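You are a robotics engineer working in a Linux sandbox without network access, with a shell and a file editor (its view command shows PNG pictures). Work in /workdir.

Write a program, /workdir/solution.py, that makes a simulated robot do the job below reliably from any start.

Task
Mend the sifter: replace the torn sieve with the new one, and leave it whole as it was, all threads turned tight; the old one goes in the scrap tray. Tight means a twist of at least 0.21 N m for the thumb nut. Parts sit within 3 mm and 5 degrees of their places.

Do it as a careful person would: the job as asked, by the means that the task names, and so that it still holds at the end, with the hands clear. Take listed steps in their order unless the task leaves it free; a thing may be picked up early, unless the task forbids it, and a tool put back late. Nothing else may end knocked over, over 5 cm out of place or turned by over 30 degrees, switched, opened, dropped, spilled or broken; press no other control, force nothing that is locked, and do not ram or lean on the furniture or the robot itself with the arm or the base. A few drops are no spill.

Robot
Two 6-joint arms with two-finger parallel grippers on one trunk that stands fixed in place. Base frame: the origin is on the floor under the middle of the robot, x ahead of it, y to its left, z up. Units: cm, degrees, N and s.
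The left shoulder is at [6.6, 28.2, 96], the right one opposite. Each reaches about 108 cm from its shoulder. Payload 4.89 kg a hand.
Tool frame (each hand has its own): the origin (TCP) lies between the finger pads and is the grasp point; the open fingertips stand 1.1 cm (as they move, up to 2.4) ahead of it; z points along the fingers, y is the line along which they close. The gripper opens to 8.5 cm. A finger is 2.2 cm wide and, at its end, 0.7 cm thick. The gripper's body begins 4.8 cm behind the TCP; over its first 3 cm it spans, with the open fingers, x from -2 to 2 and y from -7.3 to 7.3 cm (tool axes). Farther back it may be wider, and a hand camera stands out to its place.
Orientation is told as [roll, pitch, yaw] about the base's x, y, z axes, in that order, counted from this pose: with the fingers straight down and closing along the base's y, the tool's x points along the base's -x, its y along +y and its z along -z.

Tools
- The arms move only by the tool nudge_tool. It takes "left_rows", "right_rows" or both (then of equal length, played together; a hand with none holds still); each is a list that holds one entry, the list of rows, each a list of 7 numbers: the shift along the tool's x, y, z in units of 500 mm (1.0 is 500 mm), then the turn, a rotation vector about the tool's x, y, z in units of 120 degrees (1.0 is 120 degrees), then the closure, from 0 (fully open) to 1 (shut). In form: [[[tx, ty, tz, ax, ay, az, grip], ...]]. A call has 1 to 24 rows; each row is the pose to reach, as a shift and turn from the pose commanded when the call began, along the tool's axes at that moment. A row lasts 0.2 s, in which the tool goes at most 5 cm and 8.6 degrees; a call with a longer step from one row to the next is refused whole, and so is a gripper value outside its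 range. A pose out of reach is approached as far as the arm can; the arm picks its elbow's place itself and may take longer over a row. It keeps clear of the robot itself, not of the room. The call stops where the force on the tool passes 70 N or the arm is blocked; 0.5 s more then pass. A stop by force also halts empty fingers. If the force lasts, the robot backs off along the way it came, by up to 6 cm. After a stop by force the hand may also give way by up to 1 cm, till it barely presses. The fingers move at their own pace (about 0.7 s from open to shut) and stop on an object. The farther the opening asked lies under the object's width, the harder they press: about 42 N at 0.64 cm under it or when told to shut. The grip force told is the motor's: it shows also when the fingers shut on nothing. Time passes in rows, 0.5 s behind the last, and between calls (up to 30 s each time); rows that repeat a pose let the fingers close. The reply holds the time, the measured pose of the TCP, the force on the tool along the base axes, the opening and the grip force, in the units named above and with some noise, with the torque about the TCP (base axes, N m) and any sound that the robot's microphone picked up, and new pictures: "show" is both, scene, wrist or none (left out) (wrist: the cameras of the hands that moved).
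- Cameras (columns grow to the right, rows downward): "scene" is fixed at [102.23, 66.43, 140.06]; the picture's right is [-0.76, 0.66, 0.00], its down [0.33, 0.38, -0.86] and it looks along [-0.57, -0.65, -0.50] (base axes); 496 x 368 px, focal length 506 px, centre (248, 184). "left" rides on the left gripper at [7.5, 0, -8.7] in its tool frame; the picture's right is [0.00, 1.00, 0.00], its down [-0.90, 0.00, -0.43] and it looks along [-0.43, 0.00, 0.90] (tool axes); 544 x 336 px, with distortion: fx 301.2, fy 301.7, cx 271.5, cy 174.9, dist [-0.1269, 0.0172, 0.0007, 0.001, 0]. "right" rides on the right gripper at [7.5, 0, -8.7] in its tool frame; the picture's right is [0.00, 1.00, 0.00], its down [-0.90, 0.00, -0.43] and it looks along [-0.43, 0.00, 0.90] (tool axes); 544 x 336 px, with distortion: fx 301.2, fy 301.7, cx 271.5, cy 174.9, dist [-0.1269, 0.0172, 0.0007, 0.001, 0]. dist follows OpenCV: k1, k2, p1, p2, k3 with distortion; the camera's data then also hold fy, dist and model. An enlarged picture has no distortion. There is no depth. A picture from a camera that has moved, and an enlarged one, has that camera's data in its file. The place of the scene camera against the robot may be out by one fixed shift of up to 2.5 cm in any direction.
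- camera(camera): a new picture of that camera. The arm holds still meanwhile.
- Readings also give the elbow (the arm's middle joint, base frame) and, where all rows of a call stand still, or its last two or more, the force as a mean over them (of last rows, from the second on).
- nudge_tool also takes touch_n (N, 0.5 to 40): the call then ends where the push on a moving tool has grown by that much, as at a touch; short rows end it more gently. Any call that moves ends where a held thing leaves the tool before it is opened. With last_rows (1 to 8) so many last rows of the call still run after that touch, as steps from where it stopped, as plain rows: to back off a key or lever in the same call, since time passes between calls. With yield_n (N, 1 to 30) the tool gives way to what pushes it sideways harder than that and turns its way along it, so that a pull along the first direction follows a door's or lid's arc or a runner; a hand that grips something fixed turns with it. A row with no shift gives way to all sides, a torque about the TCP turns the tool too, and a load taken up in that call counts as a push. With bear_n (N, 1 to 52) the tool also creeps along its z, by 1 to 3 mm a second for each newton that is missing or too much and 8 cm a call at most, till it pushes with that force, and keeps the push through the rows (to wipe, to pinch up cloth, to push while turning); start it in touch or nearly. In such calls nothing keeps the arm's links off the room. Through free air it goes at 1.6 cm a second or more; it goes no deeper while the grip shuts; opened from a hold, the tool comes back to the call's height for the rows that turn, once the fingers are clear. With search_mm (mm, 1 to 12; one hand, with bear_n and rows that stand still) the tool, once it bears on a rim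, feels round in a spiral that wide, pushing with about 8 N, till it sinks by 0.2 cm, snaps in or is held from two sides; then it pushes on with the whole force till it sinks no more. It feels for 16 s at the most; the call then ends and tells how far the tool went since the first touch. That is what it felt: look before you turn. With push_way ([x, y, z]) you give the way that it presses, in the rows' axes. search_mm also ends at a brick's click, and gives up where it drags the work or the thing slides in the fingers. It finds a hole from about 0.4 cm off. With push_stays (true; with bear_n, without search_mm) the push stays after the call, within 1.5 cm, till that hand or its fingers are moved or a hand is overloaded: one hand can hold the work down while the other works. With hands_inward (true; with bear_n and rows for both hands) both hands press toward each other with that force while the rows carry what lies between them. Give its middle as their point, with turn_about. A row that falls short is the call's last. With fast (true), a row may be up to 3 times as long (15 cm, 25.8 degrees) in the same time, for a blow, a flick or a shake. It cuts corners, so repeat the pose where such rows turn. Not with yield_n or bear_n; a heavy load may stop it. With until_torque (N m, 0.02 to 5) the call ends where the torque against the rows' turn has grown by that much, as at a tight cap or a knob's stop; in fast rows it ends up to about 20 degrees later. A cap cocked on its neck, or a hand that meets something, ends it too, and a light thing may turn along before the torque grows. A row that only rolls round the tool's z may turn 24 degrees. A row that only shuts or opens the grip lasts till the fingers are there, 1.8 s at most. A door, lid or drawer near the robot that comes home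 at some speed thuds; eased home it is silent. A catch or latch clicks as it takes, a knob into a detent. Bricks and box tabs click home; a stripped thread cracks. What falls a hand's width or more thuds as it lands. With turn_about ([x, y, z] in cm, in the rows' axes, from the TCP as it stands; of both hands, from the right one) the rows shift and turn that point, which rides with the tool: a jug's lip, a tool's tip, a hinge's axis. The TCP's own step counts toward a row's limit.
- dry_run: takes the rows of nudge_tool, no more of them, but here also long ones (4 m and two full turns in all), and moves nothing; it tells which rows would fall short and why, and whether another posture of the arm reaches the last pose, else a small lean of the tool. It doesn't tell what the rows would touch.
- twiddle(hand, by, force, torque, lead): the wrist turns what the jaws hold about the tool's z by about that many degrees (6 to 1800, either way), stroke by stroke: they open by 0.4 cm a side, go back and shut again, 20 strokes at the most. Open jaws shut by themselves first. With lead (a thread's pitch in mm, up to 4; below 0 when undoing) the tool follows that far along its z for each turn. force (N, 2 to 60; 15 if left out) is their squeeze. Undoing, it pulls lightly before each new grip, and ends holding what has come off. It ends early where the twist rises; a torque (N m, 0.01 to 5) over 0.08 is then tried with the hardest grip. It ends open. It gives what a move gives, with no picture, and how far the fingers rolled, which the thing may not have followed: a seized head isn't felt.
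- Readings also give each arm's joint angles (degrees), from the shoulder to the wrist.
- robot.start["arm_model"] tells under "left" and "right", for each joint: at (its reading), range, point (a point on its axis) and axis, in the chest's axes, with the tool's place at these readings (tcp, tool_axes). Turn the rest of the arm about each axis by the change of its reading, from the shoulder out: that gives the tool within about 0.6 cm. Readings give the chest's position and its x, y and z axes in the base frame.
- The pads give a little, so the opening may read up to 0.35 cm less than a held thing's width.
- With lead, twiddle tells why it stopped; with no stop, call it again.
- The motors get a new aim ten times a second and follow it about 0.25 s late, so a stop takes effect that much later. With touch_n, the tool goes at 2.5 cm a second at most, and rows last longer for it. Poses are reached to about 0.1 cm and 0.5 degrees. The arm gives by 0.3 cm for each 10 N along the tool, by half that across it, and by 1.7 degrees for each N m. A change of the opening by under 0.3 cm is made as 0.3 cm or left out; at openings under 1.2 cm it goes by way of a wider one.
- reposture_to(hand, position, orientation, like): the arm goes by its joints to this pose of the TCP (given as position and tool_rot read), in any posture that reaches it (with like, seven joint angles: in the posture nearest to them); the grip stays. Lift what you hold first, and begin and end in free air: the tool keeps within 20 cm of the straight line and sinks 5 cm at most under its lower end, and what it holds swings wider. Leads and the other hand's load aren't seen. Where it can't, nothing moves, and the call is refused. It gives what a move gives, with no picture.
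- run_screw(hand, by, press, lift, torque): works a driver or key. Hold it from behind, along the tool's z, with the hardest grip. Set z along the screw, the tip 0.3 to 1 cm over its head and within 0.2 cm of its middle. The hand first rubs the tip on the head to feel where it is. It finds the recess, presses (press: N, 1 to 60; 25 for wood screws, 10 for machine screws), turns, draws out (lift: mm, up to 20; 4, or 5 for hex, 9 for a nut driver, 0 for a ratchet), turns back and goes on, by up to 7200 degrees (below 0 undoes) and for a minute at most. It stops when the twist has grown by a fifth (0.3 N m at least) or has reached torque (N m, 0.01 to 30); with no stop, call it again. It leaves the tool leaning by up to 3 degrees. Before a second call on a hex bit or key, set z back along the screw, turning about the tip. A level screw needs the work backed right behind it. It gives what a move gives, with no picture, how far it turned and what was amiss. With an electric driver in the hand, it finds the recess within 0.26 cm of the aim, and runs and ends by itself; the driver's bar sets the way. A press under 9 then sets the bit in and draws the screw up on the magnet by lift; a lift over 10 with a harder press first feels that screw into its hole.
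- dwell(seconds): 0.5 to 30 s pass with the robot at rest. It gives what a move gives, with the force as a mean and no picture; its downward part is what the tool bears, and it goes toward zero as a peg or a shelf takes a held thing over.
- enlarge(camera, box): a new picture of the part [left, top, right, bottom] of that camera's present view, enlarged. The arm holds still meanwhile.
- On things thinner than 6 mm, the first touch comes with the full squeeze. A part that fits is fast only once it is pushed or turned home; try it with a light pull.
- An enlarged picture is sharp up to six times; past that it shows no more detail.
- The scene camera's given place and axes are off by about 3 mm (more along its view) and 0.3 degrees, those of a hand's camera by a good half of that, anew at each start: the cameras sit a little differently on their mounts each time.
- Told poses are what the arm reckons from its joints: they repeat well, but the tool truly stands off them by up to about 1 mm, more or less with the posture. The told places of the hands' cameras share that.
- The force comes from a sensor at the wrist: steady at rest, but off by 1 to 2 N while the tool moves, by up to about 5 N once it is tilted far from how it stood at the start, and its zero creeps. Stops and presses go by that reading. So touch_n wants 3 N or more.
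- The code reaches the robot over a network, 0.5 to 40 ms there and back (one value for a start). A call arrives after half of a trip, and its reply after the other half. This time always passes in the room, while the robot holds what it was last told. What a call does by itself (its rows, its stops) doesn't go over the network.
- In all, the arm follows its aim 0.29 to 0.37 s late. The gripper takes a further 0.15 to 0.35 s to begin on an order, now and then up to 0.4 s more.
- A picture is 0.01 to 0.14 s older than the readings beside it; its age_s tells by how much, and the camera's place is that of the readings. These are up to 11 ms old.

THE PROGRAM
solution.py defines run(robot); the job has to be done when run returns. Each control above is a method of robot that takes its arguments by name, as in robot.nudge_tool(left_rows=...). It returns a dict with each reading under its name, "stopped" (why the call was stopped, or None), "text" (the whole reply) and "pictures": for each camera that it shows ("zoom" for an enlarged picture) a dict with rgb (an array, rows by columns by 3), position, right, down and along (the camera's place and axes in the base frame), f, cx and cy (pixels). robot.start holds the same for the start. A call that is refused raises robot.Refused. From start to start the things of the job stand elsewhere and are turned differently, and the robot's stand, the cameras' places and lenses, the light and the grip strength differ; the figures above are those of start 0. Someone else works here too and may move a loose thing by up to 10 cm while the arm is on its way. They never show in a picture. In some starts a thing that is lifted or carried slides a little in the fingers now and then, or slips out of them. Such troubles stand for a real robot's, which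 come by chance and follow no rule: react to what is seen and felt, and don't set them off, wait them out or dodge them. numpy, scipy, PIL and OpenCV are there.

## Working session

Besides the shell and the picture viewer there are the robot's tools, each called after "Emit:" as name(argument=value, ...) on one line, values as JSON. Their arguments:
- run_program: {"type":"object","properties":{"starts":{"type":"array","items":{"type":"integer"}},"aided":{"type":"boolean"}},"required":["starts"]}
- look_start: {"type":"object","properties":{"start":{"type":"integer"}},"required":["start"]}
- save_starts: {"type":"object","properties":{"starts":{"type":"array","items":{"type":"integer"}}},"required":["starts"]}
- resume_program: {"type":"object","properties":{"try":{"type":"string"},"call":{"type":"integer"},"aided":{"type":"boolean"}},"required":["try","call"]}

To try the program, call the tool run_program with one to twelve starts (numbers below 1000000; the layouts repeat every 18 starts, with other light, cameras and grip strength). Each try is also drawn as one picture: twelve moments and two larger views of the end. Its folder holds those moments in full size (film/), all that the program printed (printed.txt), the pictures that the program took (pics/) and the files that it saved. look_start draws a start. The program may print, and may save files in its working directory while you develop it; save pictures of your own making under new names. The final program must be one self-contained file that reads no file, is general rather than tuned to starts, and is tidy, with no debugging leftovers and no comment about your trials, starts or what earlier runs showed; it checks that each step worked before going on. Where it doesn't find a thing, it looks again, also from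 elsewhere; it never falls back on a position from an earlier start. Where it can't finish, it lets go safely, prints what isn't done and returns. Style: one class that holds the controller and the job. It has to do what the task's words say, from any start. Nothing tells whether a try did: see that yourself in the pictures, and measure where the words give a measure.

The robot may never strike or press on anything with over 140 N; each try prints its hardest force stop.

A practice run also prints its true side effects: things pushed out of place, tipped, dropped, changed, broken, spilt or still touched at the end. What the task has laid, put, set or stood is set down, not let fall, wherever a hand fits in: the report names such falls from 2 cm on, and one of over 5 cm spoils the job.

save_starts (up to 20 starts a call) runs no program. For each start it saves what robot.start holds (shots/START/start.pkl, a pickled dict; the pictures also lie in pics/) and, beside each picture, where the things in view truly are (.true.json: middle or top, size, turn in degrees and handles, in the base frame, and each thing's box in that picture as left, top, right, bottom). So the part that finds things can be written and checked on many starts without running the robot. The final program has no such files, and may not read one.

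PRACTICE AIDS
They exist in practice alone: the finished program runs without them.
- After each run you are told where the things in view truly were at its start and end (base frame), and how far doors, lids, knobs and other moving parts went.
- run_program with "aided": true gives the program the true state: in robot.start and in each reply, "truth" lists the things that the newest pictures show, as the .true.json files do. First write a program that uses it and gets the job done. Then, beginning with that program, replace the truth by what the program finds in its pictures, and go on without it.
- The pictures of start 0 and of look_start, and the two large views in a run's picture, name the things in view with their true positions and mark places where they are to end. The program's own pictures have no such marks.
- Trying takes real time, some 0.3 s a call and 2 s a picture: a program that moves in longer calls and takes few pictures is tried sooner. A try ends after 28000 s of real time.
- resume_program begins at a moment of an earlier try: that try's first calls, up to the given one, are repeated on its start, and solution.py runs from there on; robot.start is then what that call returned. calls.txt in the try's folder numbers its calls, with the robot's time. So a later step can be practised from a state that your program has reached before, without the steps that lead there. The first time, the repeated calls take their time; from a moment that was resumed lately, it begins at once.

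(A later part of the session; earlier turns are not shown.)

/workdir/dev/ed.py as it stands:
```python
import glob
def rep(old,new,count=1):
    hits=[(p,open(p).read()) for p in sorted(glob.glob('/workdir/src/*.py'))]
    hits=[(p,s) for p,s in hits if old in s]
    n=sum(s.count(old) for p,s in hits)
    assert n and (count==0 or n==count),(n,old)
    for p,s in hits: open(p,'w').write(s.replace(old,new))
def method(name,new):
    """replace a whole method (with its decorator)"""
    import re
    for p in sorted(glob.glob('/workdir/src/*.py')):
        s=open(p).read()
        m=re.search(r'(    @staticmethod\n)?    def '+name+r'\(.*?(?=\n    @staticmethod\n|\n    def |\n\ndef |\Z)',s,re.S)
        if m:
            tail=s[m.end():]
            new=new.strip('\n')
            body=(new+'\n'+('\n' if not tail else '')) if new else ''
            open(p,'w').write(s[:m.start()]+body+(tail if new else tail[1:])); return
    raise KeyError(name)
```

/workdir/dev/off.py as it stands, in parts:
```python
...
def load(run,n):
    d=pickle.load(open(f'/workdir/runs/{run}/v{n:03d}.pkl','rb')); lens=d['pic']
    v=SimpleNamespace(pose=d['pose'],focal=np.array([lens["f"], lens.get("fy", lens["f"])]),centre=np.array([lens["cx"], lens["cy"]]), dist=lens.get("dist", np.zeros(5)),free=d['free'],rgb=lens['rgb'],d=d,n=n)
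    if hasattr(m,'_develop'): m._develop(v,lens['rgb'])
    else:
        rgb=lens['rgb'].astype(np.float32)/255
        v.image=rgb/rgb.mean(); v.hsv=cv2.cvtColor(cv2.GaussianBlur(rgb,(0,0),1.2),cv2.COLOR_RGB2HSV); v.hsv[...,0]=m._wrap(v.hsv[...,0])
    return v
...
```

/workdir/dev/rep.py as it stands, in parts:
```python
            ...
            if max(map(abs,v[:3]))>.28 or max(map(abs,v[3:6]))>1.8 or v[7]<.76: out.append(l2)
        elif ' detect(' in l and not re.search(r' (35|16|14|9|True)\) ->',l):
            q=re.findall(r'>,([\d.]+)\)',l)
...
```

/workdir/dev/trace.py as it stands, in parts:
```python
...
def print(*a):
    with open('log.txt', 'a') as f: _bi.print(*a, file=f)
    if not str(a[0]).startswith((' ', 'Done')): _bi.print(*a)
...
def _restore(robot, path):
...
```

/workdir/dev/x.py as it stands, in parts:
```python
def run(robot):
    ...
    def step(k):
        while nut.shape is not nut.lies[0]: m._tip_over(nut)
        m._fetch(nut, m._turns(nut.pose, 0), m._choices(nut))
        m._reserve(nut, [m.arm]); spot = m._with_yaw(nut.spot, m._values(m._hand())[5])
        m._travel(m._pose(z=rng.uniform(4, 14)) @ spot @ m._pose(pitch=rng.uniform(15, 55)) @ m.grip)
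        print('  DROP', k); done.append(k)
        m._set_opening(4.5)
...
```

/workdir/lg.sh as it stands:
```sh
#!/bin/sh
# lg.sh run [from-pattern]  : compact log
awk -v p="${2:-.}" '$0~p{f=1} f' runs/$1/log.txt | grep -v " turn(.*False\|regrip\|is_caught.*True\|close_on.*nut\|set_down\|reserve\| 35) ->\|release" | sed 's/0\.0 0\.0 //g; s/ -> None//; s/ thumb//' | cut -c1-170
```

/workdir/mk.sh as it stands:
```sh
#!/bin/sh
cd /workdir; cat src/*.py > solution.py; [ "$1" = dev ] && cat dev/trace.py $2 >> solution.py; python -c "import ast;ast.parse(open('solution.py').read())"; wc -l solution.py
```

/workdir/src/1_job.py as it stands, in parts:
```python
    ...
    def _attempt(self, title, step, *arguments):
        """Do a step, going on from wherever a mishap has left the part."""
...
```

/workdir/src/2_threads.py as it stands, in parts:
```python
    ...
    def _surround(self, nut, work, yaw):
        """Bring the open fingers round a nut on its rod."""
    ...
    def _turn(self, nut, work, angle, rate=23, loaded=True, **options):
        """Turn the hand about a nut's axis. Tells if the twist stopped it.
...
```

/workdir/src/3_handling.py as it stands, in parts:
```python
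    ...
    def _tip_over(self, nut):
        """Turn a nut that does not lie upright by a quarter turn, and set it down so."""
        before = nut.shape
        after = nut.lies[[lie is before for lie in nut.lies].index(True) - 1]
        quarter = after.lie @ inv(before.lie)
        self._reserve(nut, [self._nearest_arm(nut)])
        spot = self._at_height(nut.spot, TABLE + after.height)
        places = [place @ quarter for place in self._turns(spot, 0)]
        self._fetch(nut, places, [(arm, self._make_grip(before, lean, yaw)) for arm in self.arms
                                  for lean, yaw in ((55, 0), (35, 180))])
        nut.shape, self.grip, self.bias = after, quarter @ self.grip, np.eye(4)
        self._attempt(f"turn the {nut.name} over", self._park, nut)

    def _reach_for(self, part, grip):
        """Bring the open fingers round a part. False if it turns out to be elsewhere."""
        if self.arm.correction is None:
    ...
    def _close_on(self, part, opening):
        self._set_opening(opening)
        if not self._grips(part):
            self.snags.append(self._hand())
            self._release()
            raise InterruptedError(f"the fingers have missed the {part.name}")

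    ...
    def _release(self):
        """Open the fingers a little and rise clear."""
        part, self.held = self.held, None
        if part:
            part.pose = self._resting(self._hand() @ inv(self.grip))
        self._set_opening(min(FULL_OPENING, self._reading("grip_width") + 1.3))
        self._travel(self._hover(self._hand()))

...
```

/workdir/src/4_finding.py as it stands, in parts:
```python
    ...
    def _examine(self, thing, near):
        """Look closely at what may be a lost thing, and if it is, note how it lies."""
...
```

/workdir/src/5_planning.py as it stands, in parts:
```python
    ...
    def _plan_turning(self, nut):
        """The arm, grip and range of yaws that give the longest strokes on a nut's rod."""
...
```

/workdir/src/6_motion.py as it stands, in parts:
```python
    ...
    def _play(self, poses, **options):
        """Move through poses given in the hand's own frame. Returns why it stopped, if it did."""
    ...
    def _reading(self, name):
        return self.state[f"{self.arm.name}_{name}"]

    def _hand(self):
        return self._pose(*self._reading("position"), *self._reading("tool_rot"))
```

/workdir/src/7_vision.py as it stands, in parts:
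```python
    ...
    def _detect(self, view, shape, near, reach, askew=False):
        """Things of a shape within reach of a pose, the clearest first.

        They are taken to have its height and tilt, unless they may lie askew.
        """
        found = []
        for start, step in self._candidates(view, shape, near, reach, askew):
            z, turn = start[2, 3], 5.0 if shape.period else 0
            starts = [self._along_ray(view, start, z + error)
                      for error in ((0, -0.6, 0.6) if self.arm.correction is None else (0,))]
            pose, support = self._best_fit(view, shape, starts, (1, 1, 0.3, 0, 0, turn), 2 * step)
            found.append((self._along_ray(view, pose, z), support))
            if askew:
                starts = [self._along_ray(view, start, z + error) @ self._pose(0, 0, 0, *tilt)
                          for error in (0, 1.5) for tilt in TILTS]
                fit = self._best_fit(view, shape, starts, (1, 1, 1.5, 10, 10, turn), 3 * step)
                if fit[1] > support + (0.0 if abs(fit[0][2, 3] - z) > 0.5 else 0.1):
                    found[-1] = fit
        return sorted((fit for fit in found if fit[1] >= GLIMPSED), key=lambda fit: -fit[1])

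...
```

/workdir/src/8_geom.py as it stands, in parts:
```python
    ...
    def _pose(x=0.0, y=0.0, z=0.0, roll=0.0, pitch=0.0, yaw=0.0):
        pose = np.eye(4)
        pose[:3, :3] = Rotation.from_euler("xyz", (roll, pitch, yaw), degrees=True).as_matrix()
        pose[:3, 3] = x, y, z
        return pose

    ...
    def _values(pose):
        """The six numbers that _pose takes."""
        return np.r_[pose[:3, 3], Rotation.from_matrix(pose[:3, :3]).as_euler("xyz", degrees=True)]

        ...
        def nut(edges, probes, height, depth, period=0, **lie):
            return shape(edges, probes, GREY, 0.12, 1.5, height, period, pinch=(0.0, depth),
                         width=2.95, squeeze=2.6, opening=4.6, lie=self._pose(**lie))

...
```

```bash
cd /workdir && sed -n '204,325p' runs/024_start1082/log.txt | grep -v "> ()" | sed 's/0\.0 0\.0 //g' | cut -c1-210 | head -50
```

```text
Trying again to drop: the first nut has slipped out of the fingers
   995.4 c524 detect(view54 nut <81.83 23.17 77.60|0.0> 26.75 True) -> ((<85.66 24.14 75.94|-12.6 -5.9 0.0>,0.99)) 
   995.4 c524 detect(view54 nut on edge <81.83 23.17 78.98|0.0> 26.75 True) -> ((<73.37 40.51 79.69|-1.7 6.2 -59.2>,0.72),(<85.21 25.13 78.98|119.6>,0.70),(<85.89 25.78 78.74|-0.7 -13.0 173.8>,0.69)) 
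   995.4 c524 detect(view54 upturned nut <81.83 23.17 77.60|0.0> 26.75 True) -> ((<85.52 24.28 76.53|-11.5 -13.2 0.0>,0.66),(<73.19 40.65 79.15|26.9 10.3 2.8>,0.59)) 
  1001.7 c526 detect(view55 nut <85.66 24.14 77.60|0.0> 2.00 True) -> ((<85.38 24.84 77.60|0.0>,0.96)) 
  1001.7 c526 detect(view55 nut on edge <85.66 24.14 78.98|0.0> 2.00 True) -> ((<85.38 24.68 78.83|-0.4 -13.3 82.9>,0.63)) 
  1001.7 c526 detect(view55 upturned nut <85.66 24.14 77.60|0.0> 2.00 True) -> ((<85.38 24.85 77.67|-13.2 -1.8 0.0>,0.64)) 
  1007.0 c528 detect(view56 nut <85.66 24.14 77.60|0.0> 2.00 True) -> ((<85.39 24.84 77.60|0.0>,0.94)) 
  1007.0 c528 detect(view56 nut on edge <85.66 24.14 78.98|0.0> 2.00 True) -> ((<85.50 25.04 78.93|0.4 -17.0 -119.0>,0.69)) 
  1010.1 c530 detect(view57 nut on edge <73.37 40.51 78.98|-59.2> 2.00 True) -> ((<72.75 40.10 79.44|17.0 -1.7 -58.8>,0.75),(<73.40 40.54 78.98|-59.4>,0.64)) 
  1015.3 c532 detect(view58 nut on edge <73.37 40.51 78.98|-59.2> 2.00 True) -> ((<73.27 40.49 78.98|-58.5>,0.73),(<74.12 39.56 81.36|-15.4 3.9 -143.5>,0.60)) 
  1037.7 c543 detect(view63 nut <66.49 19.46 96.00|-52.7> 10 True) -> ((<59.45 22.27 96.27|45.9 4.2 -51.6>,0.83)) 
  1037.7 c543 detect(view63 nut <66.49 19.46 93.20|-52.7> 10 True) -> ((<56.41 20.62 92.67|46.5 4.2 -51.6>,0.99)) 
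  1037.7 c543 detect(view63 nut on edge <61.95 39.74 78.98|0.0> 32.36 True) -> ((<73.39 40.46 79.47|-0.8 -12.0 -59.7>,0.84)) 
  1037.7 c543 detect(view63 upturned nut <61.95 39.74 77.60|0.0> 32.36 True) -> ((<73.36 40.70 79.49|-24.2 -9.4 2.6>,0.63)) 
  1070.0 c554 detect(view68 nut <62.24 39.64 77.60|0.0> 32.40 True) -> ((<73.20 40.81 78.73|3.8 5.7 0.0>,0.56)) 
  1070.0 c554 detect(view68 nut on edge <62.24 39.64 78.98|0.0> 32.40 True) -> ((<73.35 40.49 79.26|-0.5 -7.0 -59.7>,0.79)) 
  1070.0 c554 detect(view68 upturned nut <62.24 39.64 77.60|0.0> 32.40 True) -> ((<84.79 25.53 78.87|-2.7 7.2 0.0>,0.57)) 
  1070.0 c554 detect(view68 upturned nut <66.49 19.46 93.20|-52.7> 10 True) -> ((<56.32 19.98 92.38|34.2 3.2 -51.9>,0.56)) 
  1085.8 c557 detect(view69 nut <57.73 40.32 77.60|0.0> 35 True) -> ((<85.33 24.90 77.60|0.0>,0.81),(<84.00 25.25 77.53|11.0 37.9 -0.0>,0.67),(<27.90 25.66 77.60|0.0>,0.58)) 
  1085.8 c557 detect(view69 nut <66.49 19.46 96.00|-52.7> 10 True) -> ((<73.50 22.60 97.67|19.1 13.4 -49.1>,0.75)) 
  1085.8 c557 detect(view69 nut <66.49 19.46 93.20|-52.7> 10 True) -> ((<69.22 29.48 93.19|-2.5 17.3 -52.7>,0.65)) 
  1085.8 c557 detect(view69 nut on edge <57.73 40.32 78.98|0.0> 35 True) -> ((<54.35 27.88 80.79|-1.7 -5.5 97.7>,0.65),(<55.16 27.40 80.91|1.6 19.9 -41.8>,0.62),(<55.00 27.75 80.02|-0.9 -6.1 138.5>,0.59)) 
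  1085.8 c557 detect(view69 nut on edge <66.49 19.46 97.38|-52.7> 10 True) -> ((<75.00 21.91 97.38|109.1>,0.67),(<73.49 27.98 99.32|2.7 -30.3 167.7>,0.58),(<76.37 19.65 97.38|-74.2>,0.55)) 
  1085.8 c557 detect(view69 nut on edge <66.49 19.46 94.58|-52.7> 10 True) -> ((<68.39 30.19 94.58|144.7>,0.62)) 
  1085.8 c557 detect(view69 upturned nut <57.73 40.32 77.60|0.0> 35 True) -> ((<85.45 24.65 77.60|0.0>,0.57),(<27.84 25.46 76.70|10.8 33.7 0.0>,0.57)) 
  1085.8 c557 detect(view69 upturned nut <66.49 19.46 96.00|-52.7> 10 True) -> ((<72.61 23.32 97.29|-7.9 11.5 -52.7>,0.56)) 
  1085.8 c557 detect(view69 upturned nut <66.49 19.46 93.20|-52.7> 10 True) -> ((<69.29 29.49 93.20|-52.7>,0.62)) 
  1146.6 c585 detect(view82 nut <78.64 50.32 77.60|0.0> 35 True) -> ((<85.30 24.85 77.60|0.0>,0.93),(<73.09 40.63 77.49|18.4 1.3 0.0>,0.64),(<84.54 25.47 77.60|0.0>,0.63)) 
  1146.6 c585 detect(view82 nut on edge <78.64 50.32 78.98|0.0> 35 True) -> ((<72.81 41.03 78.98|121.2>,0.80),(<113.45 42.16 78.98|119.4>,0.75),(<113.11 40.62 79.39|-0.8 -13.0 83.7>,0.70)) 
  1146.6 c585 detect(view82 upturned nut <78.64 50.32 77.60|0.0> 35 True) -> ((<85.55 24.66 77.60|0.0>,0.73),(<73.21 40.40 77.92|16.8 3.5 0.0>,0.67)) 
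  1153.6 c587 detect(view83 nut on edge <73.09 40.63 78.98|0.0> 2.00 True) -> ((<72.87 41.08 78.98|122.0>,0.88),(<72.93 40.23 78.79|18.2 -6.7 -66.0>,0.56)) 
  FOUND first nut nut on edge <72.87 41.08 78.98|122.0> views 54-83 88s thumb(73.2 40.6 77.5 y32 t90) thumb(85.4 24.9 76.8 y18 t0)
```

```bash
cd /workdir && python - <<'E'
import sys; sys.path.insert(0,'dev')
from ed import *
rep('''                      for error in ((0, -0.6, 0.6) if self.arm.correction is None else (0,))]
''','''                      for error in ((0, -0.6, 0.6) if self.arm.correction is None else (0,))]
            if askew and shape is self.shapes["nut on edge"]:
                starts.append(start @ self._pose(x=-0.7, yaw=180))
''')
rep('''        while nut.shape is not nut.lies[0]:
            self._tip_over(nut)
''','''        if nut.shape is not nut.lies[0]:
            self._tip_over(nut)
            raise InterruptedError(f"the {nut.name} had to be turned over")
''')
rep('''        self._attempt(f"turn the {nut.name} over", self._park, nut)
''','''        self._attempt(f"turn the {nut.name} over", self._park, nut)
        if nut.shape is nut.lies[0]:
            self._examine(nut, nut.pose)
''')
E
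./mk.sh dev; cp -r src /tmp/src_025; python -c "
for s in (1085,2016,2024,2028,2030,2031,2032): print(s,s%18)"
```

```text
1383 solution.py
1085 5
2016 0
2024 8
2028 12
2030 14
2031 15
2032 16
```

Emit:
run_program(starts=[1085,2016,2024,2028,2030,2031,2032], aided=true)

```text
start 1085: the program ran to its end; ended at 898 s after 504 calls; force stops 0; side effects: none; picture: runs/025_start1085/film.png
truly, at the start (base frame, cm): sifter stand middle [65.0, 9.4, 86.0], turned -31.0 degrees; sieve pan middle [65.0, 9.4, 79.7], turned -31.0 degrees; blue sieve middle [65.0, 9.4, 82.9], turned -31.0 degrees; new sieve middle [49.8, 29.5, 77.9], turned -17.0 degrees; red sieve middle [65.0, 9.4, 89.3], turned -31.0 degrees; sieve lid middle [65.0, 9.4, 92.2], turned -31.0 degrees; clamp bar middle [65.0, 9.4, 94.4], turned -31.0 degrees; thumb nut middle [58.1, 13.5, 95.9], turned -31.0 degrees; thumb nut middle [71.9, 5.3, 95.9], turned -31.0 degrees; torn sieve middle [65.0, 9.4, 86.1], turned -31.0 degrees; scrap tray top [87.0, -5.0, 76.4], turned -45.0 degrees
truly, at the end (base frame, cm): sifter stand middle [64.9, 9.5, 86.0], turned -31.0 degrees; sieve pan middle [64.9, 9.5, 79.7], turned -31.0 degrees; blue sieve middle [64.9, 9.5, 82.9], turned -31.0 degrees; new sieve middle [64.9, 9.5, 86.1], turned -45.0 degrees; red sieve middle [64.9, 9.5, 89.3], turned -30.0 degrees; sieve lid middle [64.8, 9.6, 92.2], turned -32.0 degrees; clamp bar middle [64.9, 9.5, 94.4], turned -31.0 degrees; thumb nut middle [58.1, 13.6, 95.9], turned 58.0 degrees; thumb nut middle [71.8, 5.4, 95.9], turned 56.0 degrees; torn sieve middle [86.9, -4.8, 78.3], turned -77.0 degrees; scrap tray top [87.0, -5.0, 76.4], turned -45.0 degrees

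start 2016: the program ran to its end; ended at 882 s after 490 calls; force stops 0; side effects: none; picture: runs/025_start2016/film.png
truly, at the start (base frame, cm): sifter stand middle [55.7, 17.3, 86.0], turned -62.0 degrees; sieve pan middle [55.7, 17.3, 79.7], turned -62.0 degrees; blue sieve middle [55.7, 17.3, 82.9], turned -62.0 degrees; new sieve middle [36.6, 32.4, 77.9], turned -114.0 degrees; red sieve middle [55.7, 17.3, 89.3], turned -62.0 degrees; sieve lid middle [55.7, 17.3, 92.2], turned -62.0 degrees; clamp bar middle [55.7, 17.3, 94.4], turned -62.0 degrees; thumb nut middle [51.8, 24.4, 95.9], turned -62.0 degrees; thumb nut middle [59.5, 10.3, 95.9], turned -62.0 degrees; torn sieve middle [55.7, 17.3, 86.1], turned -62.0 degrees; scrap tray top [79.9, -5.0, 76.4], turned -45.0 degrees
truly, at the end (base frame, cm): sifter stand middle [55.6, 17.3, 86.0], turned -60.0 degrees; sieve pan middle [55.7, 17.3, 79.7], turned -60.0 degrees; blue sieve middle [55.7, 17.3, 82.9], turned -60.0 degrees; new sieve middle [55.7, 17.3, 86.1], turned -178.0 degrees; red sieve middle [55.7, 17.3, 89.3], turned -60.0 degrees; sieve lid middle [55.7, 17.3, 92.2], turned -62.0 degrees; clamp bar middle [55.6, 17.2, 94.4], turned -60.0 degrees; thumb nut middle [51.6, 24.2, 95.9], turned 29.0 degrees; thumb nut middle [59.5, 10.3, 95.9], turned 18.0 degrees; torn sieve middle [79.9, -4.8, 78.3], turned 146.0 degrees; scrap tray top [79.9, -5.0, 76.4], turned -45.0 degrees

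start 2024: the program ran to its end; ended at 876 s after 486 calls; force stops 0; side effects: none; picture: runs/025_start2024/film.png
truly, at the start (base frame, cm): sifter stand middle [64.7, 14.8, 86.0], turned 3.0 degrees; sieve pan middle [64.7, 14.8, 79.7], turned 3.0 degrees; blue sieve middle [64.7, 14.8, 82.9], turned 3.0 degrees; new sieve middle [42.6, 26.3, 77.9], turned -178.0 degrees; red sieve middle [64.7, 14.8, 89.3], turned 3.0 degrees; sieve lid middle [64.7, 14.8, 92.2], turned 3.0 degrees; clamp bar middle [64.7, 14.8, 94.4], turned 3.0 degrees; thumb nut middle [56.7, 14.3, 95.9], turned 3.0 degrees; thumb nut middle [72.6, 15.2, 95.9], turned 3.0 degrees; torn sieve middle [64.7, 14.8, 86.1], turned 3.0 degrees; scrap tray top [79.9, -5.0, 76.4], turned -45.0 degrees
truly, at the end (base frame, cm): sifter stand middle [64.8, 15.0, 86.0], turned 4.0 degrees; sieve pan middle [64.8, 15.1, 79.7], turned 4.0 degrees; blue sieve middle [64.8, 15.1, 82.9], turned 4.0 degrees; new sieve middle [64.8, 15.1, 86.1], turned -176.0 degrees; red sieve middle [64.8, 15.2, 89.3], turned 4.0 degrees; sieve lid middle [64.8, 15.2, 92.2], turned 3.0 degrees; clamp bar middle [64.8, 15.1, 94.5], turned 4.0 degrees; thumb nut middle [72.7, 15.5, 96.0], turned 117.0 degrees; torn sieve middle [79.9, -4.8, 78.3], turned -14.0 degrees; scrap tray top [79.9, -5.0, 76.4], turned -45.0 degrees

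start 2028: the program ran to its end; ended at 931 s after 508 calls; force stops 0; side effects: none; picture: runs/025_start2028/film.png
truly, at the start (base frame, cm): sifter stand middle [75.9, 15.8, 86.0], turned -59.0 degrees; sieve pan middle [75.9, 15.8, 79.7], turned -59.0 degrees; blue sieve middle [75.9, 15.8, 82.9], turned -59.0 degrees; new sieve middle [63.8, 34.9, 77.9], turned -14.0 degrees; red sieve middle [75.9, 15.8, 89.3], turned -59.0 degrees; sieve lid middle [75.9, 15.8, 92.2], turned -59.0 degrees; clamp bar middle [75.9, 15.8, 94.4], turned -59.0 degrees; thumb nut middle [71.7, 22.7, 95.9], turned -59.0 degrees; thumb nut middle [80.0, 9.0, 95.9], turned -59.0 degrees; torn sieve middle [75.9, 15.8, 86.1], turned -59.0 degrees; scrap tray top [94.0, -12.0, 76.4], turned -45.0 degrees
truly, at the end (base frame, cm): sifter stand middle [75.9, 15.9, 86.0], turned -59.0 degrees; sieve pan middle [76.0, 15.9, 79.7], turned -59.0 degrees; blue sieve middle [76.0, 16.0, 82.9], turned -59.0 degrees; new sieve middle [76.0, 16.0, 86.1], turned -73.0 degrees; red sieve middle [76.0, 16.0, 89.3], turned -58.0 degrees; sieve lid middle [76.0, 15.9, 92.2], turned -60.0 degrees; clamp bar middle [76.0, 15.9, 94.4], turned -59.0 degrees; thumb nut middle [71.8, 22.8, 95.9], turned 30.0 degrees; thumb nut middle [80.0, 9.1, 95.9], turned -68.0 degrees; torn sieve middle [93.9, -11.9, 78.3], turned -94.0 degrees

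start 2030: the program ran to its end; ended at 932 s after 505 calls; force stops 0; side effects: none; picture: runs/025_start2030/film.png
truly, at the start (base frame, cm): sifter stand middle [77.5, 10.8, 86.0], turned -86.0 degrees; sieve pan middle [77.5, 10.8, 79.7], turned -86.0 degrees; blue sieve middle [77.5, 10.8, 82.9], turned -86.0 degrees; new sieve middle [63.2, 28.4, 77.9], turned 38.0 degrees; red sieve middle [77.5, 10.8, 89.3], turned -86.0 degrees; sieve lid middle [77.5, 10.8, 92.2], turned -86.0 degrees; clamp bar middle [77.5, 10.8, 94.4], turned -86.0 degrees; thumb nut middle [77.1, 18.8, 95.9], turned -86.0 degrees; thumb nut middle [78.0, 2.8, 95.9], turned -86.0 degrees; torn sieve middle [77.5, 10.8, 86.1], turned -86.0 degrees; scrap tray top [87.0, -12.0, 76.4], turned -45.0 degrees
truly, at the end (base frame, cm): sifter stand middle [77.5, 10.8, 86.0], turned -87.0 degrees; sieve pan middle [77.5, 10.9, 79.7], turned -86.0 degrees; blue sieve middle [77.5, 10.9, 82.9], turned -86.0 degrees; new sieve middle [77.5, 10.9, 86.1], turned 51.0 degrees; red sieve middle [77.5, 10.9, 89.4], turned -86.0 degrees; sieve lid middle [77.5, 10.8, 92.2], turned -86.0 degrees; clamp bar middle [77.4, 10.8, 94.5], turned -87.0 degrees; thumb nut middle [77.1, 18.8, 95.9], turned 7.0 degrees; thumb nut middle [77.9, 2.8, 96.0], turned 33.0 degrees; torn sieve middle [87.1, -11.9, 78.3], turned 27.0 degrees; scrap tray top [87.0, -12.0, 76.4], turned -45.0 degrees

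start 2031: the program ran to its end; ended at 887 s after 511 calls; force stops 0; side effects: none; picture: runs/025_start2031/film.png
truly, at the start (base frame, cm): sifter stand middle [72.0, 5.2, 86.0], turned -81.0 degrees; sieve pan middle [72.0, 5.2, 79.7], turned -81.0 degrees; blue sieve middle [72.0, 5.2, 82.9], turned -81.0 degrees; new sieve middle [57.8, 24.4, 77.9], turned 155.0 degrees; red sieve middle [72.0, 5.2, 89.3], turned -81.0 degrees; sieve lid middle [72.0, 5.2, 92.2], turned -81.0 degrees; clamp bar middle [72.0, 5.2, 94.4], turned -81.0 degrees; thumb nut middle [70.7, 13.1, 95.9], turned -81.0 degrees; thumb nut middle [73.3, -2.7, 95.9], turned -81.0 degrees; torn sieve middle [72.0, 5.2, 86.1], turned -81.0 degrees; scrap tray top [94.0, -12.0, 76.4], turned -45.0 degrees
truly, at the end (base frame, cm): sifter stand middle [72.0, 5.3, 86.0], turned -81.0 degrees; sieve pan middle [72.1, 5.3, 79.7], turned -82.0 degrees; blue sieve middle [72.1, 5.4, 82.9], turned -82.0 degrees; new sieve middle [72.1, 5.4, 86.2], turned 72.0 degrees; red sieve middle [72.1, 5.4, 89.4], turned -81.0 degrees; sieve lid middle [72.1, 5.5, 92.2], turned -81.0 degrees; clamp bar middle [72.0, 5.4, 94.5], turned -81.0 degrees; thumb nut middle [70.8, 13.2, 96.0], turned 33.0 degrees; thumb nut middle [73.2, -2.6, 96.0], turned 37.0 degrees; torn sieve middle [94.0, -11.9, 78.3], turned -56.0 degrees

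start 2032: the program ran to its end; ended at 909 s after 505 calls; force stops 0; side effects: none; picture: runs/025_start2032/film.png
truly, at the start (base frame, cm): sifter stand middle [64.6, 2.9, 86.0], turned -18.0 degrees; sieve pan middle [64.6, 2.9, 79.7], turned -18.0 degrees; blue sieve middle [64.6, 2.9, 82.9], turned -18.0 degrees; new sieve middle [56.8, 32.6, 77.9], turned -139.0 degrees; red sieve middle [64.6, 2.9, 89.3], turned -18.0 degrees; sieve lid middle [64.6, 2.9, 92.2], turned -18.0 degrees; clamp bar middle [64.6, 2.9, 94.4], turned -18.0 degrees; thumb nut middle [57.0, 5.3, 95.9], turned -18.0 degrees; thumb nut middle [72.2, 0.5, 95.9], turned -18.0 degrees; torn sieve middle [64.6, 2.9, 86.1], turned -18.0 degrees; scrap tray top [83.4, -8.5, 76.4], turned -45.0 degrees
truly, at the end (base frame, cm): sifter stand middle [64.7, 3.1, 86.0], turned -17.0 degrees; sieve pan middle [64.7, 3.0, 79.7], turned -18.0 degrees; blue sieve middle [64.7, 3.0, 82.9], turned -18.0 degrees; new sieve middle [64.7, 3.0, 86.2], turned 122.0 degrees; red sieve middle [64.7, 3.1, 89.4], turned -17.0 degrees; sieve lid middle [64.7, 3.1, 92.3], turned -17.0 degrees; clamp bar middle [64.8, 3.0, 94.5], turned -18.0 degrees; thumb nut middle [57.1, 5.5, 95.9], turned 92.0 degrees; thumb nut middle [72.4, 0.7, 96.0], turned 101.0 degrees; torn sieve middle [83.2, -8.4, 78.3], turned 5.0 degrees; scrap tray top [83.4, -8.5, 76.4], turned -45.0 degrees
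```

```bash
cd /workdir; N=10 python dev/rep.py 025; tail -5 runs/025_start2024/log.txt | cut -c1-200
```

```text
== 025_start1085 done 13 twist []
   4.9 c3 detect(view0 tray <56.20 39.95 79.00|0.0> 35 False) -> ((<60.87 11.81 79.00|-30.9>,0.57))
   8.8 c5 detect(view1 nut <68.67 50.05 96.70|0.0> 35 False) -> ((<94.48 33.18 96.70|0.0>,0.66),(<93.75 34.13 96.70|0.0>,0.58))
   8.8 c5 detect(view1 tray <77.05 50.01 79.00|0.0> 35 False) -> ()
   12.2 c7 detect(view2 sieve <88.73 29.98 79.90|0.0> 35 False) -> ()
   15.4 c9 detect(view3 tray <74.22 22.01 79.00|0.0> 35 False) -> ()
   22.9 c13 detect(view5 sieve <78.72 0.13 79.90|0.0> 35 False) -> ()
    [0.118 0.011 0.098 0.053 0.106 0.039]
    [ 0.071 -0.013  0.023 -0.039 -0.029 -0.12 ]
   550.5 c305 set_down(<64.95 9.46 91.30|-30.6> 0.70) -> 0.24 <67.33 13.53 91.88|0.6 0.3 149.1> F[1.2, -0.4, 0.7] T0.02 w0.43/39
== 025_start2016 done 13 twist []
   5.1 c3 detect(view0 tray <56.24 40.03 79.00|0.0> 35 False) -> ()
   8.8 c5 detect(view1 sieve <76.93 50.07 79.90|0.0> 35 False) -> ()
   8.8 c5 detect(view1 tray <77.36 50.07 79.00|0.0> 35 False) -> ()
   12.1 c7 detect(view2 nut <80.99 29.98 96.70|0.0> 35 False) -> ()
   12.1 c7 detect(view2 sieve <89.02 29.99 79.90|0.0> 35 False) -> ((<104.00 45.82 79.90|0.0>,0.73))
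   15.3 c9 detect(view3 sieve <73.85 22.05 79.90|0.0> 35 False) -> ()
   22.6 c13 detect(view5 sieve <78.96 -0.02 79.90|0.0> 35 False) -> ()
    [-0.045  0.153  0.254 -0.017 -0.005 -0.123]
   594.5 c336 set_down(<55.68 17.24 95.10|-60.0> 2.30) -> 0.23 <55.66 17.14 96.45|0.4 -0.3 -60.2> F[0.4, -0.3, 0.0] T0.02 w2.61/21
== 025_start2024 done 13 twist []
   5.6 c3 detect(view0 tray <56.08 39.99 79.00|0.0> 35 False) -> ()
   9.3 c5 detect(view1 sieve <76.82 50.10 79.90|0.0> 35 False) -> ()
   9.3 c5 detect(view1 tray <77.25 50.10 79.00|0.0> 35 False) -> ()
   12.6 c7 detect(view2 sieve <88.98 30.03 79.90|0.0> 35 False) -> ((<103.71 45.37 79.90|0.0>,0.62))
   15.8 c9 detect(view3 sieve <73.99 21.97 79.90|0.0> 35 False) -> ((<104.03 45.61 79.90|0.0>,0.61))
   23.3 c13 detect(view5 sieve <78.93 0.06 79.90|0.0> 35 False) -> ()
    [ 0.059 -0.027 -0.346 -0.016  0.073 -0.029]
   593.1 c333 set_down(<64.63 14.95 95.10|2.6> 2.30) -> 0.23 <64.81 14.90 96.38|-0.2 -0.4 2.7> F[-4.8, 1.0, 0.1] T-0.01 w2.60/17
== 025_start2028 done 13 twist []
   5.0 c3 detect(view0 tray <56.22 40.10 79.00|0.0> 35 False) -> ()
   9.1 c5 detect(view1 tray <77.23 50.09 79.00|0.0> 35 False) -> ()
   12.7 c7 detect(view2 sieve <88.89 29.99 79.90|0.0> 35 False) -> ((<64.12 34.68 79.90|0.0>,0.62),(<110.06 11.06 79.90|0.0>,0.60))
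   12.7 c7 detect(view2 tray <89.32 29.99 79.00|0.0> 35 False) -> ()
   15.7 c9 detect(view3 tray <74.18 22.13 79.00|0.0> 35 False) -> ()
    [ 0.134  0.044 -0.546 -0.078  0.028 -0.039]
   c107 NOTE ['left hand out of reach, approached as far as the arm can: row 10 (row 10: joint 6 at its end (1 is at the shoulder); short by 0.1 cm and 9.0 degrees)']
    [-0.02  -0.011  0.041  0.057  0.039  0.034]
== 025_start2030 done 13 twist []
   5.0 c3 detect(view0 nut <47.72 39.95 96.70|0.0> 35 False) -> ()
   5.0 c3 detect(view0 tray <56.16 39.91 79.00|0.0> 35 False) -> ()
   8.9 c5 detect(view1 tray <77.18 50.01 79.00|0.0> 35 False) -> ()
   12.4 c7 detect(view2 sieve <88.78 30.07 79.90|0.0> 35 False) -> ()
   12.4 c7 detect(view2 tray <89.21 30.08 79.00|0.0> 35 False) -> ()
    [-0.088 -0.153  0.166  0.043  0.025 -0.158]
   332.7 c179 set_down(<79.00 31.00 77.40|-30.0>) -> 0.27 <78.90 30.97 78.55|-0.1 0.5 149.9> F[0.4, -0.3, 1.0] T0.01 w2.59/19
    [ 0.183  0.093 -0.159 -0.047  0.136 -0.412]
   467.7 GAUGE torn sieve <0.25 0.04 -0.72|2.5 2.4 -0.0> q0.68/0.84 w0.43 v58
   474.9 GAUGE torn sieve <-0.12 -0.04 0.48|-1.4 -2.4 0.1> q0.79/0.91 w0.43 v59
== 025_start2031 done 13 twist []
   5.2 c3 detect(view0 nut <47.81 40.02 96.70|0.0> 35 False) -> ((<78.43 17.87 96.70|0.0>,0.62))
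   5.2 c3 detect(view0 tray <56.29 40.00 79.00|0.0> 35 False) -> ()
   9.2 c5 detect(view1 nut <68.86 50.12 96.70|0.0> 35 False) -> ()
   9.2 c5 detect(view1 tray <77.34 50.10 79.00|0.0> 35 False) -> ()
   12.8 c7 detect(view2 sieve <88.75 30.12 79.90|0.0> 35 False) -> ((<110.41 10.78 79.90|0.0>,0.68))
   12.8 c7 detect(view2 tray <89.17 30.12 79.00|0.0> 35 False) -> ()
   15.6 c9 detect(view3 tray <74.29 21.99 79.00|0.0> 35 False) -> ()
    [-0.007  0.15  -0.02   0.074  0.094 -0.054]
    [ 0.093  0.022 -0.089  0.02   0.055 -0.023]
   505.5 c288 set_down(<72.16 5.12 88.10|-80.3> 0.70) -> 0.32 <67.43 4.48 88.76|-0.6 -0.4 99.8> F[-1.0, 0.1, -0.1] T-0.03 w0.43/37
== 025_start2032 done 13 twist []
   5.1 c3 detect(view0 tray <56.10 40.07 79.00|0.0> 35 False) -> ()
   8.9 c5 detect(view1 nut <68.72 50.08 96.70|0.0> 35 False) -> ()
   8.9 c5 detect(view1 tray <77.16 50.09 79.00|0.0> 35 False) -> ()
   12.4 c7 detect(view2 nut <81.00 30.12 96.70|0.0> 35 False) -> ()
   12.4 c7 detect(view2 sieve <89.01 30.12 79.90|0.0> 35 False) -> ()
   15.4 c9 detect(view3 tray <74.22 22.06 79.00|0.0> 35 False) -> ()
   18.6 c11 detect(view4 tray <60.28 8.08 79.00|0.0> 35 False) -> ((<82.59 -8.65 79.00|-43.3>,0.62))
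    [ 0.007  0.059  0.035 -0.134  0.077 -0.108]
    [-0.01   0.204  0.146  0.019  0.052  0.095]
   863.4 c481 close_on(second nut 0.00) -> None <72.68 15.50 97.97|0.0 0.0 148.9> F[-1.3, -1.6, -0.4] T0.02 w2.88/35
   863.4 c481 regrip(second nut left[-171,149] 148.93 0.00) -> None <72.68 15.50 97.97|0.0 0.0 148.9> F[-1.3, -1.6, -0.4] T0.02 w2.88/35
   867.1 c482 turn(second nut left[-171,149] -47 2) -> True <72.69 15.50 97.96|0.1 0.1 132.0> F[-0.6, 0.0, -1.3] T-0.28 w2.88/35
   871.0 c485 release() -> None <72.69 15.50 100.19|0.1 0.1 132.5> F[-0.6, -0.3, -1.2] T0.01 w4.20/0
Done: screw the second nut tight
```

View /workdir/runs/025_start2024/film.png

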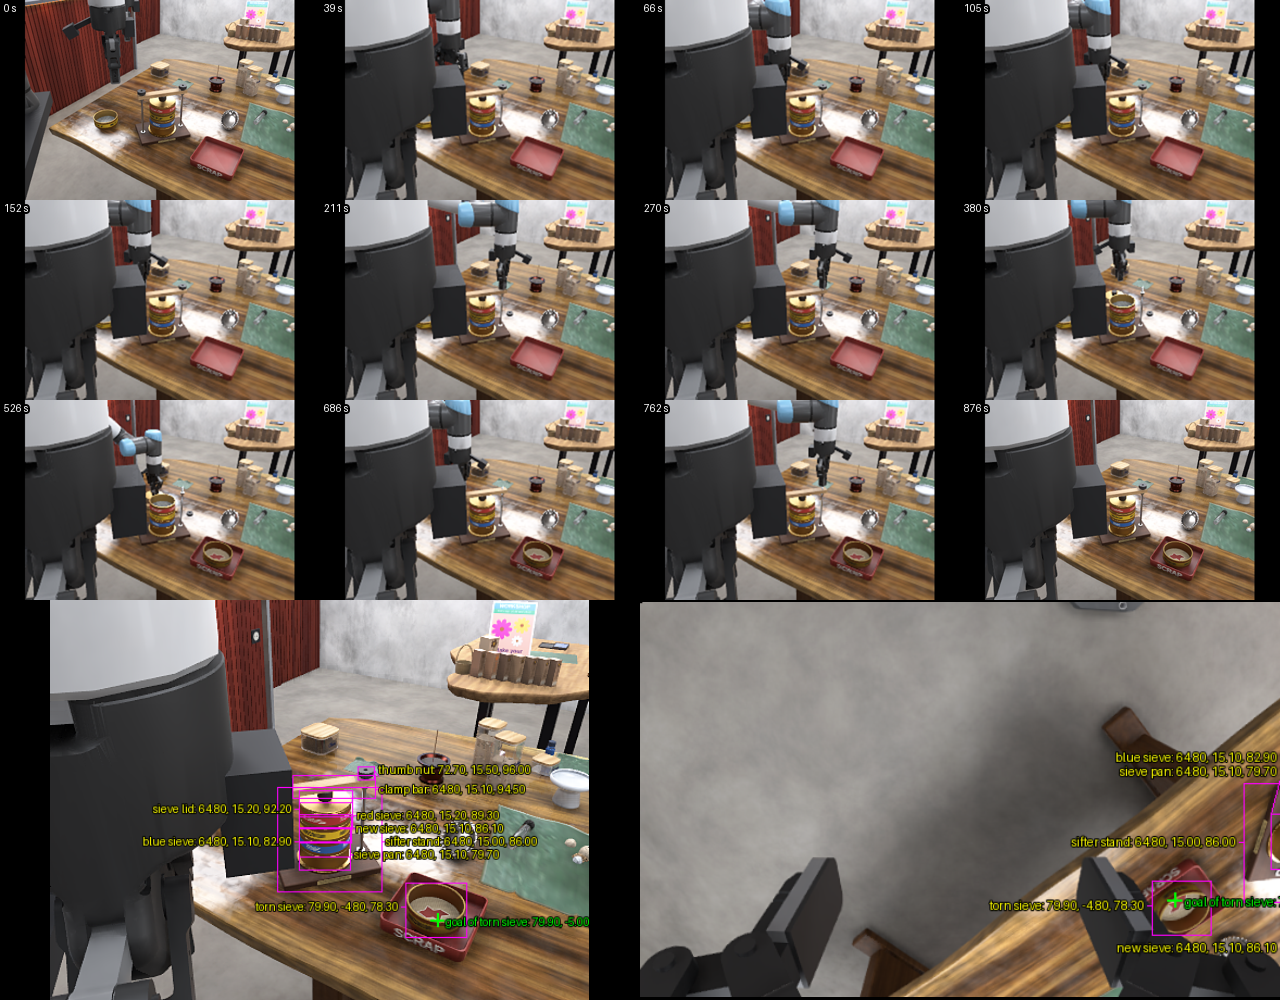

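```bash
cd /workdir && grep -c "twist of" runs/020_start1082/log.txt; grep "NOTE" runs/025_start2024/log.txt | head -3; grep "CK\|-47 2\|, 6) -> True\| 6) -> True" runs/025_start2024/log.txt | cut -c1-200 | tail -8; tail -3 runs/025_start2024/calls.txt; python - <<'E'
import pickle
T=pickle.load(open('/workdir/runs/025_start2024/trace.pkl','rb'))['truth']
print([x for x in T[-1][2] if 'nut' in x['name']])
E
sed -i 's/(35|16|14|9|True)\\) ->/(35 False|14 False|9 False|True)\\) ->/' dev/rep.py; grep -n "35 False" dev/rep.py | cut -c1-120; sed -i 's/ 35) ->/ 35 False) ->/' lg.sh
cat > dev/x.py <<'E'

def run(robot):
    m = _restore(robot, '/workdir/runs/025_start2024/ck' + '408' + '.pkl')
    m._attempt('screw', m._screw_on, m.nuts[1])
    for nut in m.nuts:
        work = m._plan_turning(nut)
        m._surround(nut, work, work.high - 40)
        m._close_on(nut, 0.0)
        for k in range(10):
            m._turn(nut, work, -1.5, 2)
            m._play([np.eye(4)] * 3)
            print('  CHECK', nut.name, round(m._values(m._hand())[5], 1), m._reading('ft_torque'), m._reading('mean force'))
            if m._reading('ft_torque')[2] < -0.36: break
        m._release()
    _pk.dump(_TR, open('trace.pkl', 'wb'))
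E
ls runs/025_start2024/ck*
```

```text
0
  CK 290 put on the lid
  CK 312 put on the clamp bar
  CK 337 screw the first nut tight
   719.8 c402 turn(first nut left[-175,145] -320.00 6) -> True <56.60 14.64 97.95|0.0 0.0 64.6> F[-0.4, 0.3, -1.0] T-0.13 w2.97/21
   729.7 c408 turn(first nut left[-175,145] -47 2) -> True <56.59 14.69 97.97|0.2 0.0 130.9> F[-0.6, 0.3, -0.4] T-0.21 w2.91/35
  CK 411 screw the second nut tight
   857.6 c476 turn(second nut left[-171,149] -320.00 6) -> True <72.69 15.52 97.97|0.0 -0.3 66.6> F[0.4, 1.2, -1.2] T-0.12 w2.97/20
   867.1 c482 turn(second nut left[-171,149] -47 2) -> True <72.69 15.50 97.96|0.1 0.1 132.0> F[-0.6, 0.0, -1.3] T-0.28 w2.88/35
484 869.5 s nudge_tool
485 871.0 s nudge_tool
486 875.9 s nudge_tool
[{'name': 'thumb nut', 'centre': [56.8, 14.5, 96.0], 'size': [3.0, 3.0, 1.6], 'yaw': 119.0, 'tilt': 0, 'foot_top_z': [95.2, 96.8]}, {'name': 'thumb nut', 'centre': [72.7, 15.5, 96.0], 'size': [3.0, 3.0, 1.6], 'yaw': 117.0, 'tilt': 0, 'foot_top_z': [95.2, 96.8]}]
12:        elif ' detect(' in l and not re.search(r' (35 False|14 False|9 False|True)\) ->',l):
runs/025_start2024/ck0.pkl
runs/025_start2024/ck13.pkl
runs/025_start2024/ck167.pkl
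runs/025_start2024/ck187.pkl
runs/025_start2024/ck206.pkl
runs/025_start2024/ck225.pkl
runs/025_start2024/ck246.pkl
runs/025_start2024/ck268.pkl
runs/025_start2024/ck290.pkl
runs/025_start2024/ck312.pkl
runs/025_start2024/ck337.pkl
runs/025_start2024/ck411.pkl
runs/025_start2024/ck96.pkl
```

```bash
cd /workdir && sed -i "s/'408'/'411'/" dev/x.py && ./mk.sh dev dev/x.py
```

```text
1398 solution.py
```

Emit:
resume_program(try="025_start2024", call=411, aided=true)

```text
start 2024: the program ran to its end; ended at 943 s after 138 calls; force stops 0; side effects: none; picture: runs/026_start2024/film.png
truly, at the start (base frame, cm): sifter stand middle [64.7, 14.8, 86.0], turned 3.0 degrees; sieve pan middle [64.7, 14.8, 79.7], turned 3.0 degrees; blue sieve middle [64.7, 14.8, 82.9], turned 3.0 degrees; new sieve middle [42.6, 26.3, 77.9], turned -178.0 degrees; red sieve middle [64.7, 14.8, 89.3], turned 3.0 degrees; sieve lid middle [64.7, 14.8, 92.2], turned 3.0 degrees; clamp bar middle [64.7, 14.8, 94.4], turned 3.0 degrees; thumb nut middle [56.7, 14.3, 95.9], turned 3.0 degrees; thumb nut middle [72.6, 15.2, 95.9], turned 3.0 degrees; torn sieve middle [64.7, 14.8, 86.1], turned 3.0 degrees; scrap tray top [79.9, -5.0, 76.4], turned -45.0 degrees
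truly, at the end (base frame, cm): sifter stand middle [64.8, 14.9, 86.0], turned 4.0 degrees; sieve pan middle [64.9, 15.0, 79.7], turned 4.0 degrees; blue sieve middle [64.9, 15.0, 82.9], turned 4.0 degrees; new sieve middle [64.9, 15.0, 86.1], turned -176.0 degrees; red sieve middle [64.9, 15.0, 89.3], turned 4.0 degrees; sieve lid middle [64.9, 15.0, 92.2], turned 3.0 degrees; clamp bar middle [64.9, 15.0, 94.5], turned 4.0 degrees; thumb nut middle [56.8, 14.4, 95.9], turned 104.0 degrees; thumb nut middle [72.8, 15.4, 96.0], turned 111.0 degrees; torn sieve middle [79.9, -4.8, 78.3], turned -14.0 degrees; scrap tray top [79.9, -5.0, 76.4], turned -45.0 degrees; scrap tray middle [79.9, -5.0, 77.5], turned -45.0 degrees; oval steel dish middle [95.7, 15.7, 76.8], turned 53.0 degrees; dropper bottle middle [109.3, 13.8, 77.2], turned 126.0 degrees; incense stick middle [101.9, 44.2, 85.4], turned 45.0 degrees
```

```bash
cd /workdir && grep "CHECK\|-> True <.*T-0.[1-9]" runs/026_start2024/log.txt | cut -c1-170
```

```text
   866.8 c482 turn(second nut left[-171,149] -47 2) -> True <72.75 15.51 97.95|0.1 0.1 132.9> F[-0.1, 0.6, -1.1] T-0.19 w2.91/35
  CHECK first nut 103.8 [0.0, -0.16, 0.05] [-4.66, -1.45, -0.53]
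  CHECK first nut 102.1 [0.01, -0.12, 0.06] [-4.13, 0.86, -0.34]
  CHECK first nut 100.7 [-0.05, -0.15, 0.07] [-4.81, -1.2, -0.69]
  CHECK first nut 99.2 [-0.04, -0.1, 0.07] [-4.06, 1.22, -0.86]
  CHECK first nut 97.8 [-0.05, -0.13, 0.06] [-4.06, 1.44, -0.6]
  CHECK first nut 96.4 [-0.01, 0.03, 0.06] [-4.01, 1.27, -0.42]
  CHECK first nut 94.7 [-0.01, -0.06, 0.07] [-4.31, 1.21, -0.42]
  CHECK first nut 93.3 [0.04, -0.01, 0.07] [-4.5, 1.1, -0.49]
  CHECK first nut 91.9 [-0.02, -0.13, 0.08] [-4.46, 1.22, -0.24]
  CHECK first nut 90.0 [-0.01, 0.03, 0.09] [-4.34, 1.18, -0.01]
  CHECK second nut 107.4 [-0.09, -0.18, 0.12] [-0.78, 0.18, -0.58]
  CHECK second nut 106.1 [0.02, -0.2, 0.13] [-0.76, 0.06, -1.04]
  CHECK second nut 104.5 [0.07, -0.37, 0.14] [-0.88, 0.14, -0.86]
  CHECK second nut 103.0 [-0.06, -0.09, 0.16] [-1.19, 0.54, -0.8]
  CHECK second nut 101.7 [-0.11, -0.34, 0.18] [-1.02, 0.32, -0.68]
  CHECK second nut 100.2 [-0.1, -0.22, 0.22] [-0.97, 0.49, -0.69]
  CHECK second nut 98.7 [-0.17, -0.23, 0.23] [-1.11, 0.39, -0.73]
  CHECK second nut 96.9 [0.03, -0.4, 0.2] [-0.84, -0.09, -0.67]
  CHECK second nut 95.8 [0.0, -0.19, 0.19] [-0.7, 0.04, -0.46]
  CHECK second nut 94.1 [0.02, -0.25, 0.2] [-0.72, -0.25, -0.35]
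```

```bash
cd /workdir && ls runs; grep -l "twist" runs/*/printed.txt runs/*/log.txt 2>/dev/null | head -20; grep -h "twist" runs/*/printed.txt runs/*/log.txt 2>/dev/null | cut -c1-260 | head -30
```

```text
002_start0
003_start0
004_start0
005_start0
006_start0
007_start0
008_start0
009_start0
010_start0
011_start0
012_start100
012_start103
013_start100
013_start103
014_start100
014_start103
015_start109
015_start115
015_start119
015_start125
016_start115
016_start125
017_start125
018_start125
019_start125
020_start1082
020_start1083
020_start1084
020_start1085
020_start1086
020_start1089
021_start1082
022_start1082
023_start1082
024_start1082
025_start1085
025_start2016
025_start2024
025_start2028
025_start2030
025_start2031
025_start2032
026_start2024
runs/015_start115/printed.txt
runs/015_start119/printed.txt
runs/015_start125/printed.txt
runs/015_start115/log.txt
runs/015_start119/log.txt
runs/015_start125/log.txt
runs/018_start125/log.txt
The first nut bears a twist of 0.26 N m.
The second nut bears a twist of 0.32 N m.
The first nut bears a twist of 0.30 N m.
The second nut bears a twist of 0.37 N m.
The first nut bears a twist of 0.32 N m.
   874.5 c472 twist() -> 0.02 <79.44 4.82 98.02|-0.1 -0.1 136.0> F[-0.1, -0.2, 1.7] T0.02 w2.95/34
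   878.1 c476 twist() -> 0.07 <79.45 4.82 98.01|0.0 -0.1 130.2> F[0.6, 0.1, 1.1] T0.03 w2.95/33
   881.7 c480 twist() -> 0.09 <79.46 4.83 98.01|0.0 -0.1 124.1> F[-0.5, 0.2, 1.1] T0.08 w2.95/33
   885.2 c484 twist() -> 0.09 <79.47 4.84 98.01|0.0 -0.1 118.0> F[0.7, 0.1, 0.8] T0.08 w2.95/33
   888.8 c488 twist() -> 0.19 <79.43 4.83 98.01|0.0 -0.1 112.4> F[2.0, 0.3, 1.6] T0.16 w2.95/33
   892.5 c492 twist() -> 0.15 <79.44 4.84 98.01|0.2 0.0 108.7> F[-0.9, -0.4, 2.1] T0.11 w2.95/32
   896.0 c496 twist() -> 0.18 <79.44 4.84 98.01|0.1 -0.1 105.3> F[1.7, -0.5, 1.0] T0.15 w2.95/33
   899.7 c500 twist() -> 0.15 <79.42 4.85 98.00|0.0 -0.1 101.8> F[-1.0, 0.0, 0.4] T0.14 w2.95/32
   903.3 c504 twist() -> 0.20 <79.43 4.84 98.00|-0.2 -0.2 98.2> F[-1.8, 2.0, 0.8] T0.06 w2.99/33
   906.8 c508 twist() -> 0.13 <79.42 4.84 97.99|-0.3 -0.2 94.8> F[-0.4, 0.1, 1.4] T0.11 w2.99/33
  1172.7 c652 twist() -> -0.00 <78.88 4.49 97.94|-0.2 0.1 105.5> F[-0.5, -0.1, 2.4] T0.0 w2.95/32
  1176.3 c656 twist() -> 0.08 <78.89 4.49 97.94|-0.2 0.1 99.9> F[-0.1, 0.0, 1.9] T0.06 w2.95/33
  1179.9 c660 twist() -> 0.09 <78.89 4.50 97.94|-0.0 0.2 94.4> F[0.5, 0.4, 1.5] T0.07 w2.95/33
  1183.4 c664 twist() -> 0.12 <78.90 4.50 97.94|0.1 0.2 88.8> F[-0.7, -0.2, 3.1] T0.09 w2.95/33
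  1187.0 c668 twist() -> 0.06 <78.85 4.53 97.95|-0.0 0.1 84.1> F[2.0, 1.0, 2.0] T0.01 w2.92/33
  1190.5 c672 twist() -> 0.11 <78.91 4.55 97.93|0.2 0.1 79.6> F[1.8, 0.3, 2.0] T0.07 w2.92/33
  1194.1 c676 twist() -> 0.16 <78.82 4.53 97.93|0.1 -0.1 74.9> F[1.7, -0.2, 1.9] T0.12 w2.92/32
  1197.7 c680 twist() -> 0.17 <78.82 4.53 97.93|0.0 -0.1 71.3> F[-2.4, -0.2, 2.5] T0.18 w2.88/32
  1201.2 c684 twist() -> 0.20 <78.82 4.53 97.93|-0.0 -0.1 67.9> F[0.5, 0.7, 2.0] T0.14 w2.88/33
  1204.8 c688 twist() -> 0.22 <78.82 4.54 97.93|-0.1 -0.1 65.3> F[-0.2, 0.6, 2.3] T0.16 w2.92/33
  1467.3 c831 twist() -> 0.04 <78.19 4.22 98.03|-0.1 0.0 107.6> F[0.7, 0.5, 2.5] T0.04 w2.95/32
  1470.8 c835 twist() -> 0.07 <78.21 4.23 98.02|-0.1 0.1 101.6> F[-0.1, 1.1, 5.3] T0.06 w2.95/33
  1474.4 c839 twist() -> 0.11 <78.22 4.23 98.02|-0.2 0.1 95.7> F[-0.6, 0.8, 5.2] T0.09 w2.95/32
  1478.0 c843 twist() -> 0.14 <78.22 4.22 98.01|-0.2 0.1 89.5> F[0.2, 0.4, 4.9] T0.11 w2.95/33
  1481.5 c847 twist() -> 0.17 <78.23 4.22 98.01|-0.1 0.1 84.3> F[-0.2, 0.2, 5.3] T0.14 w2.95/33
```

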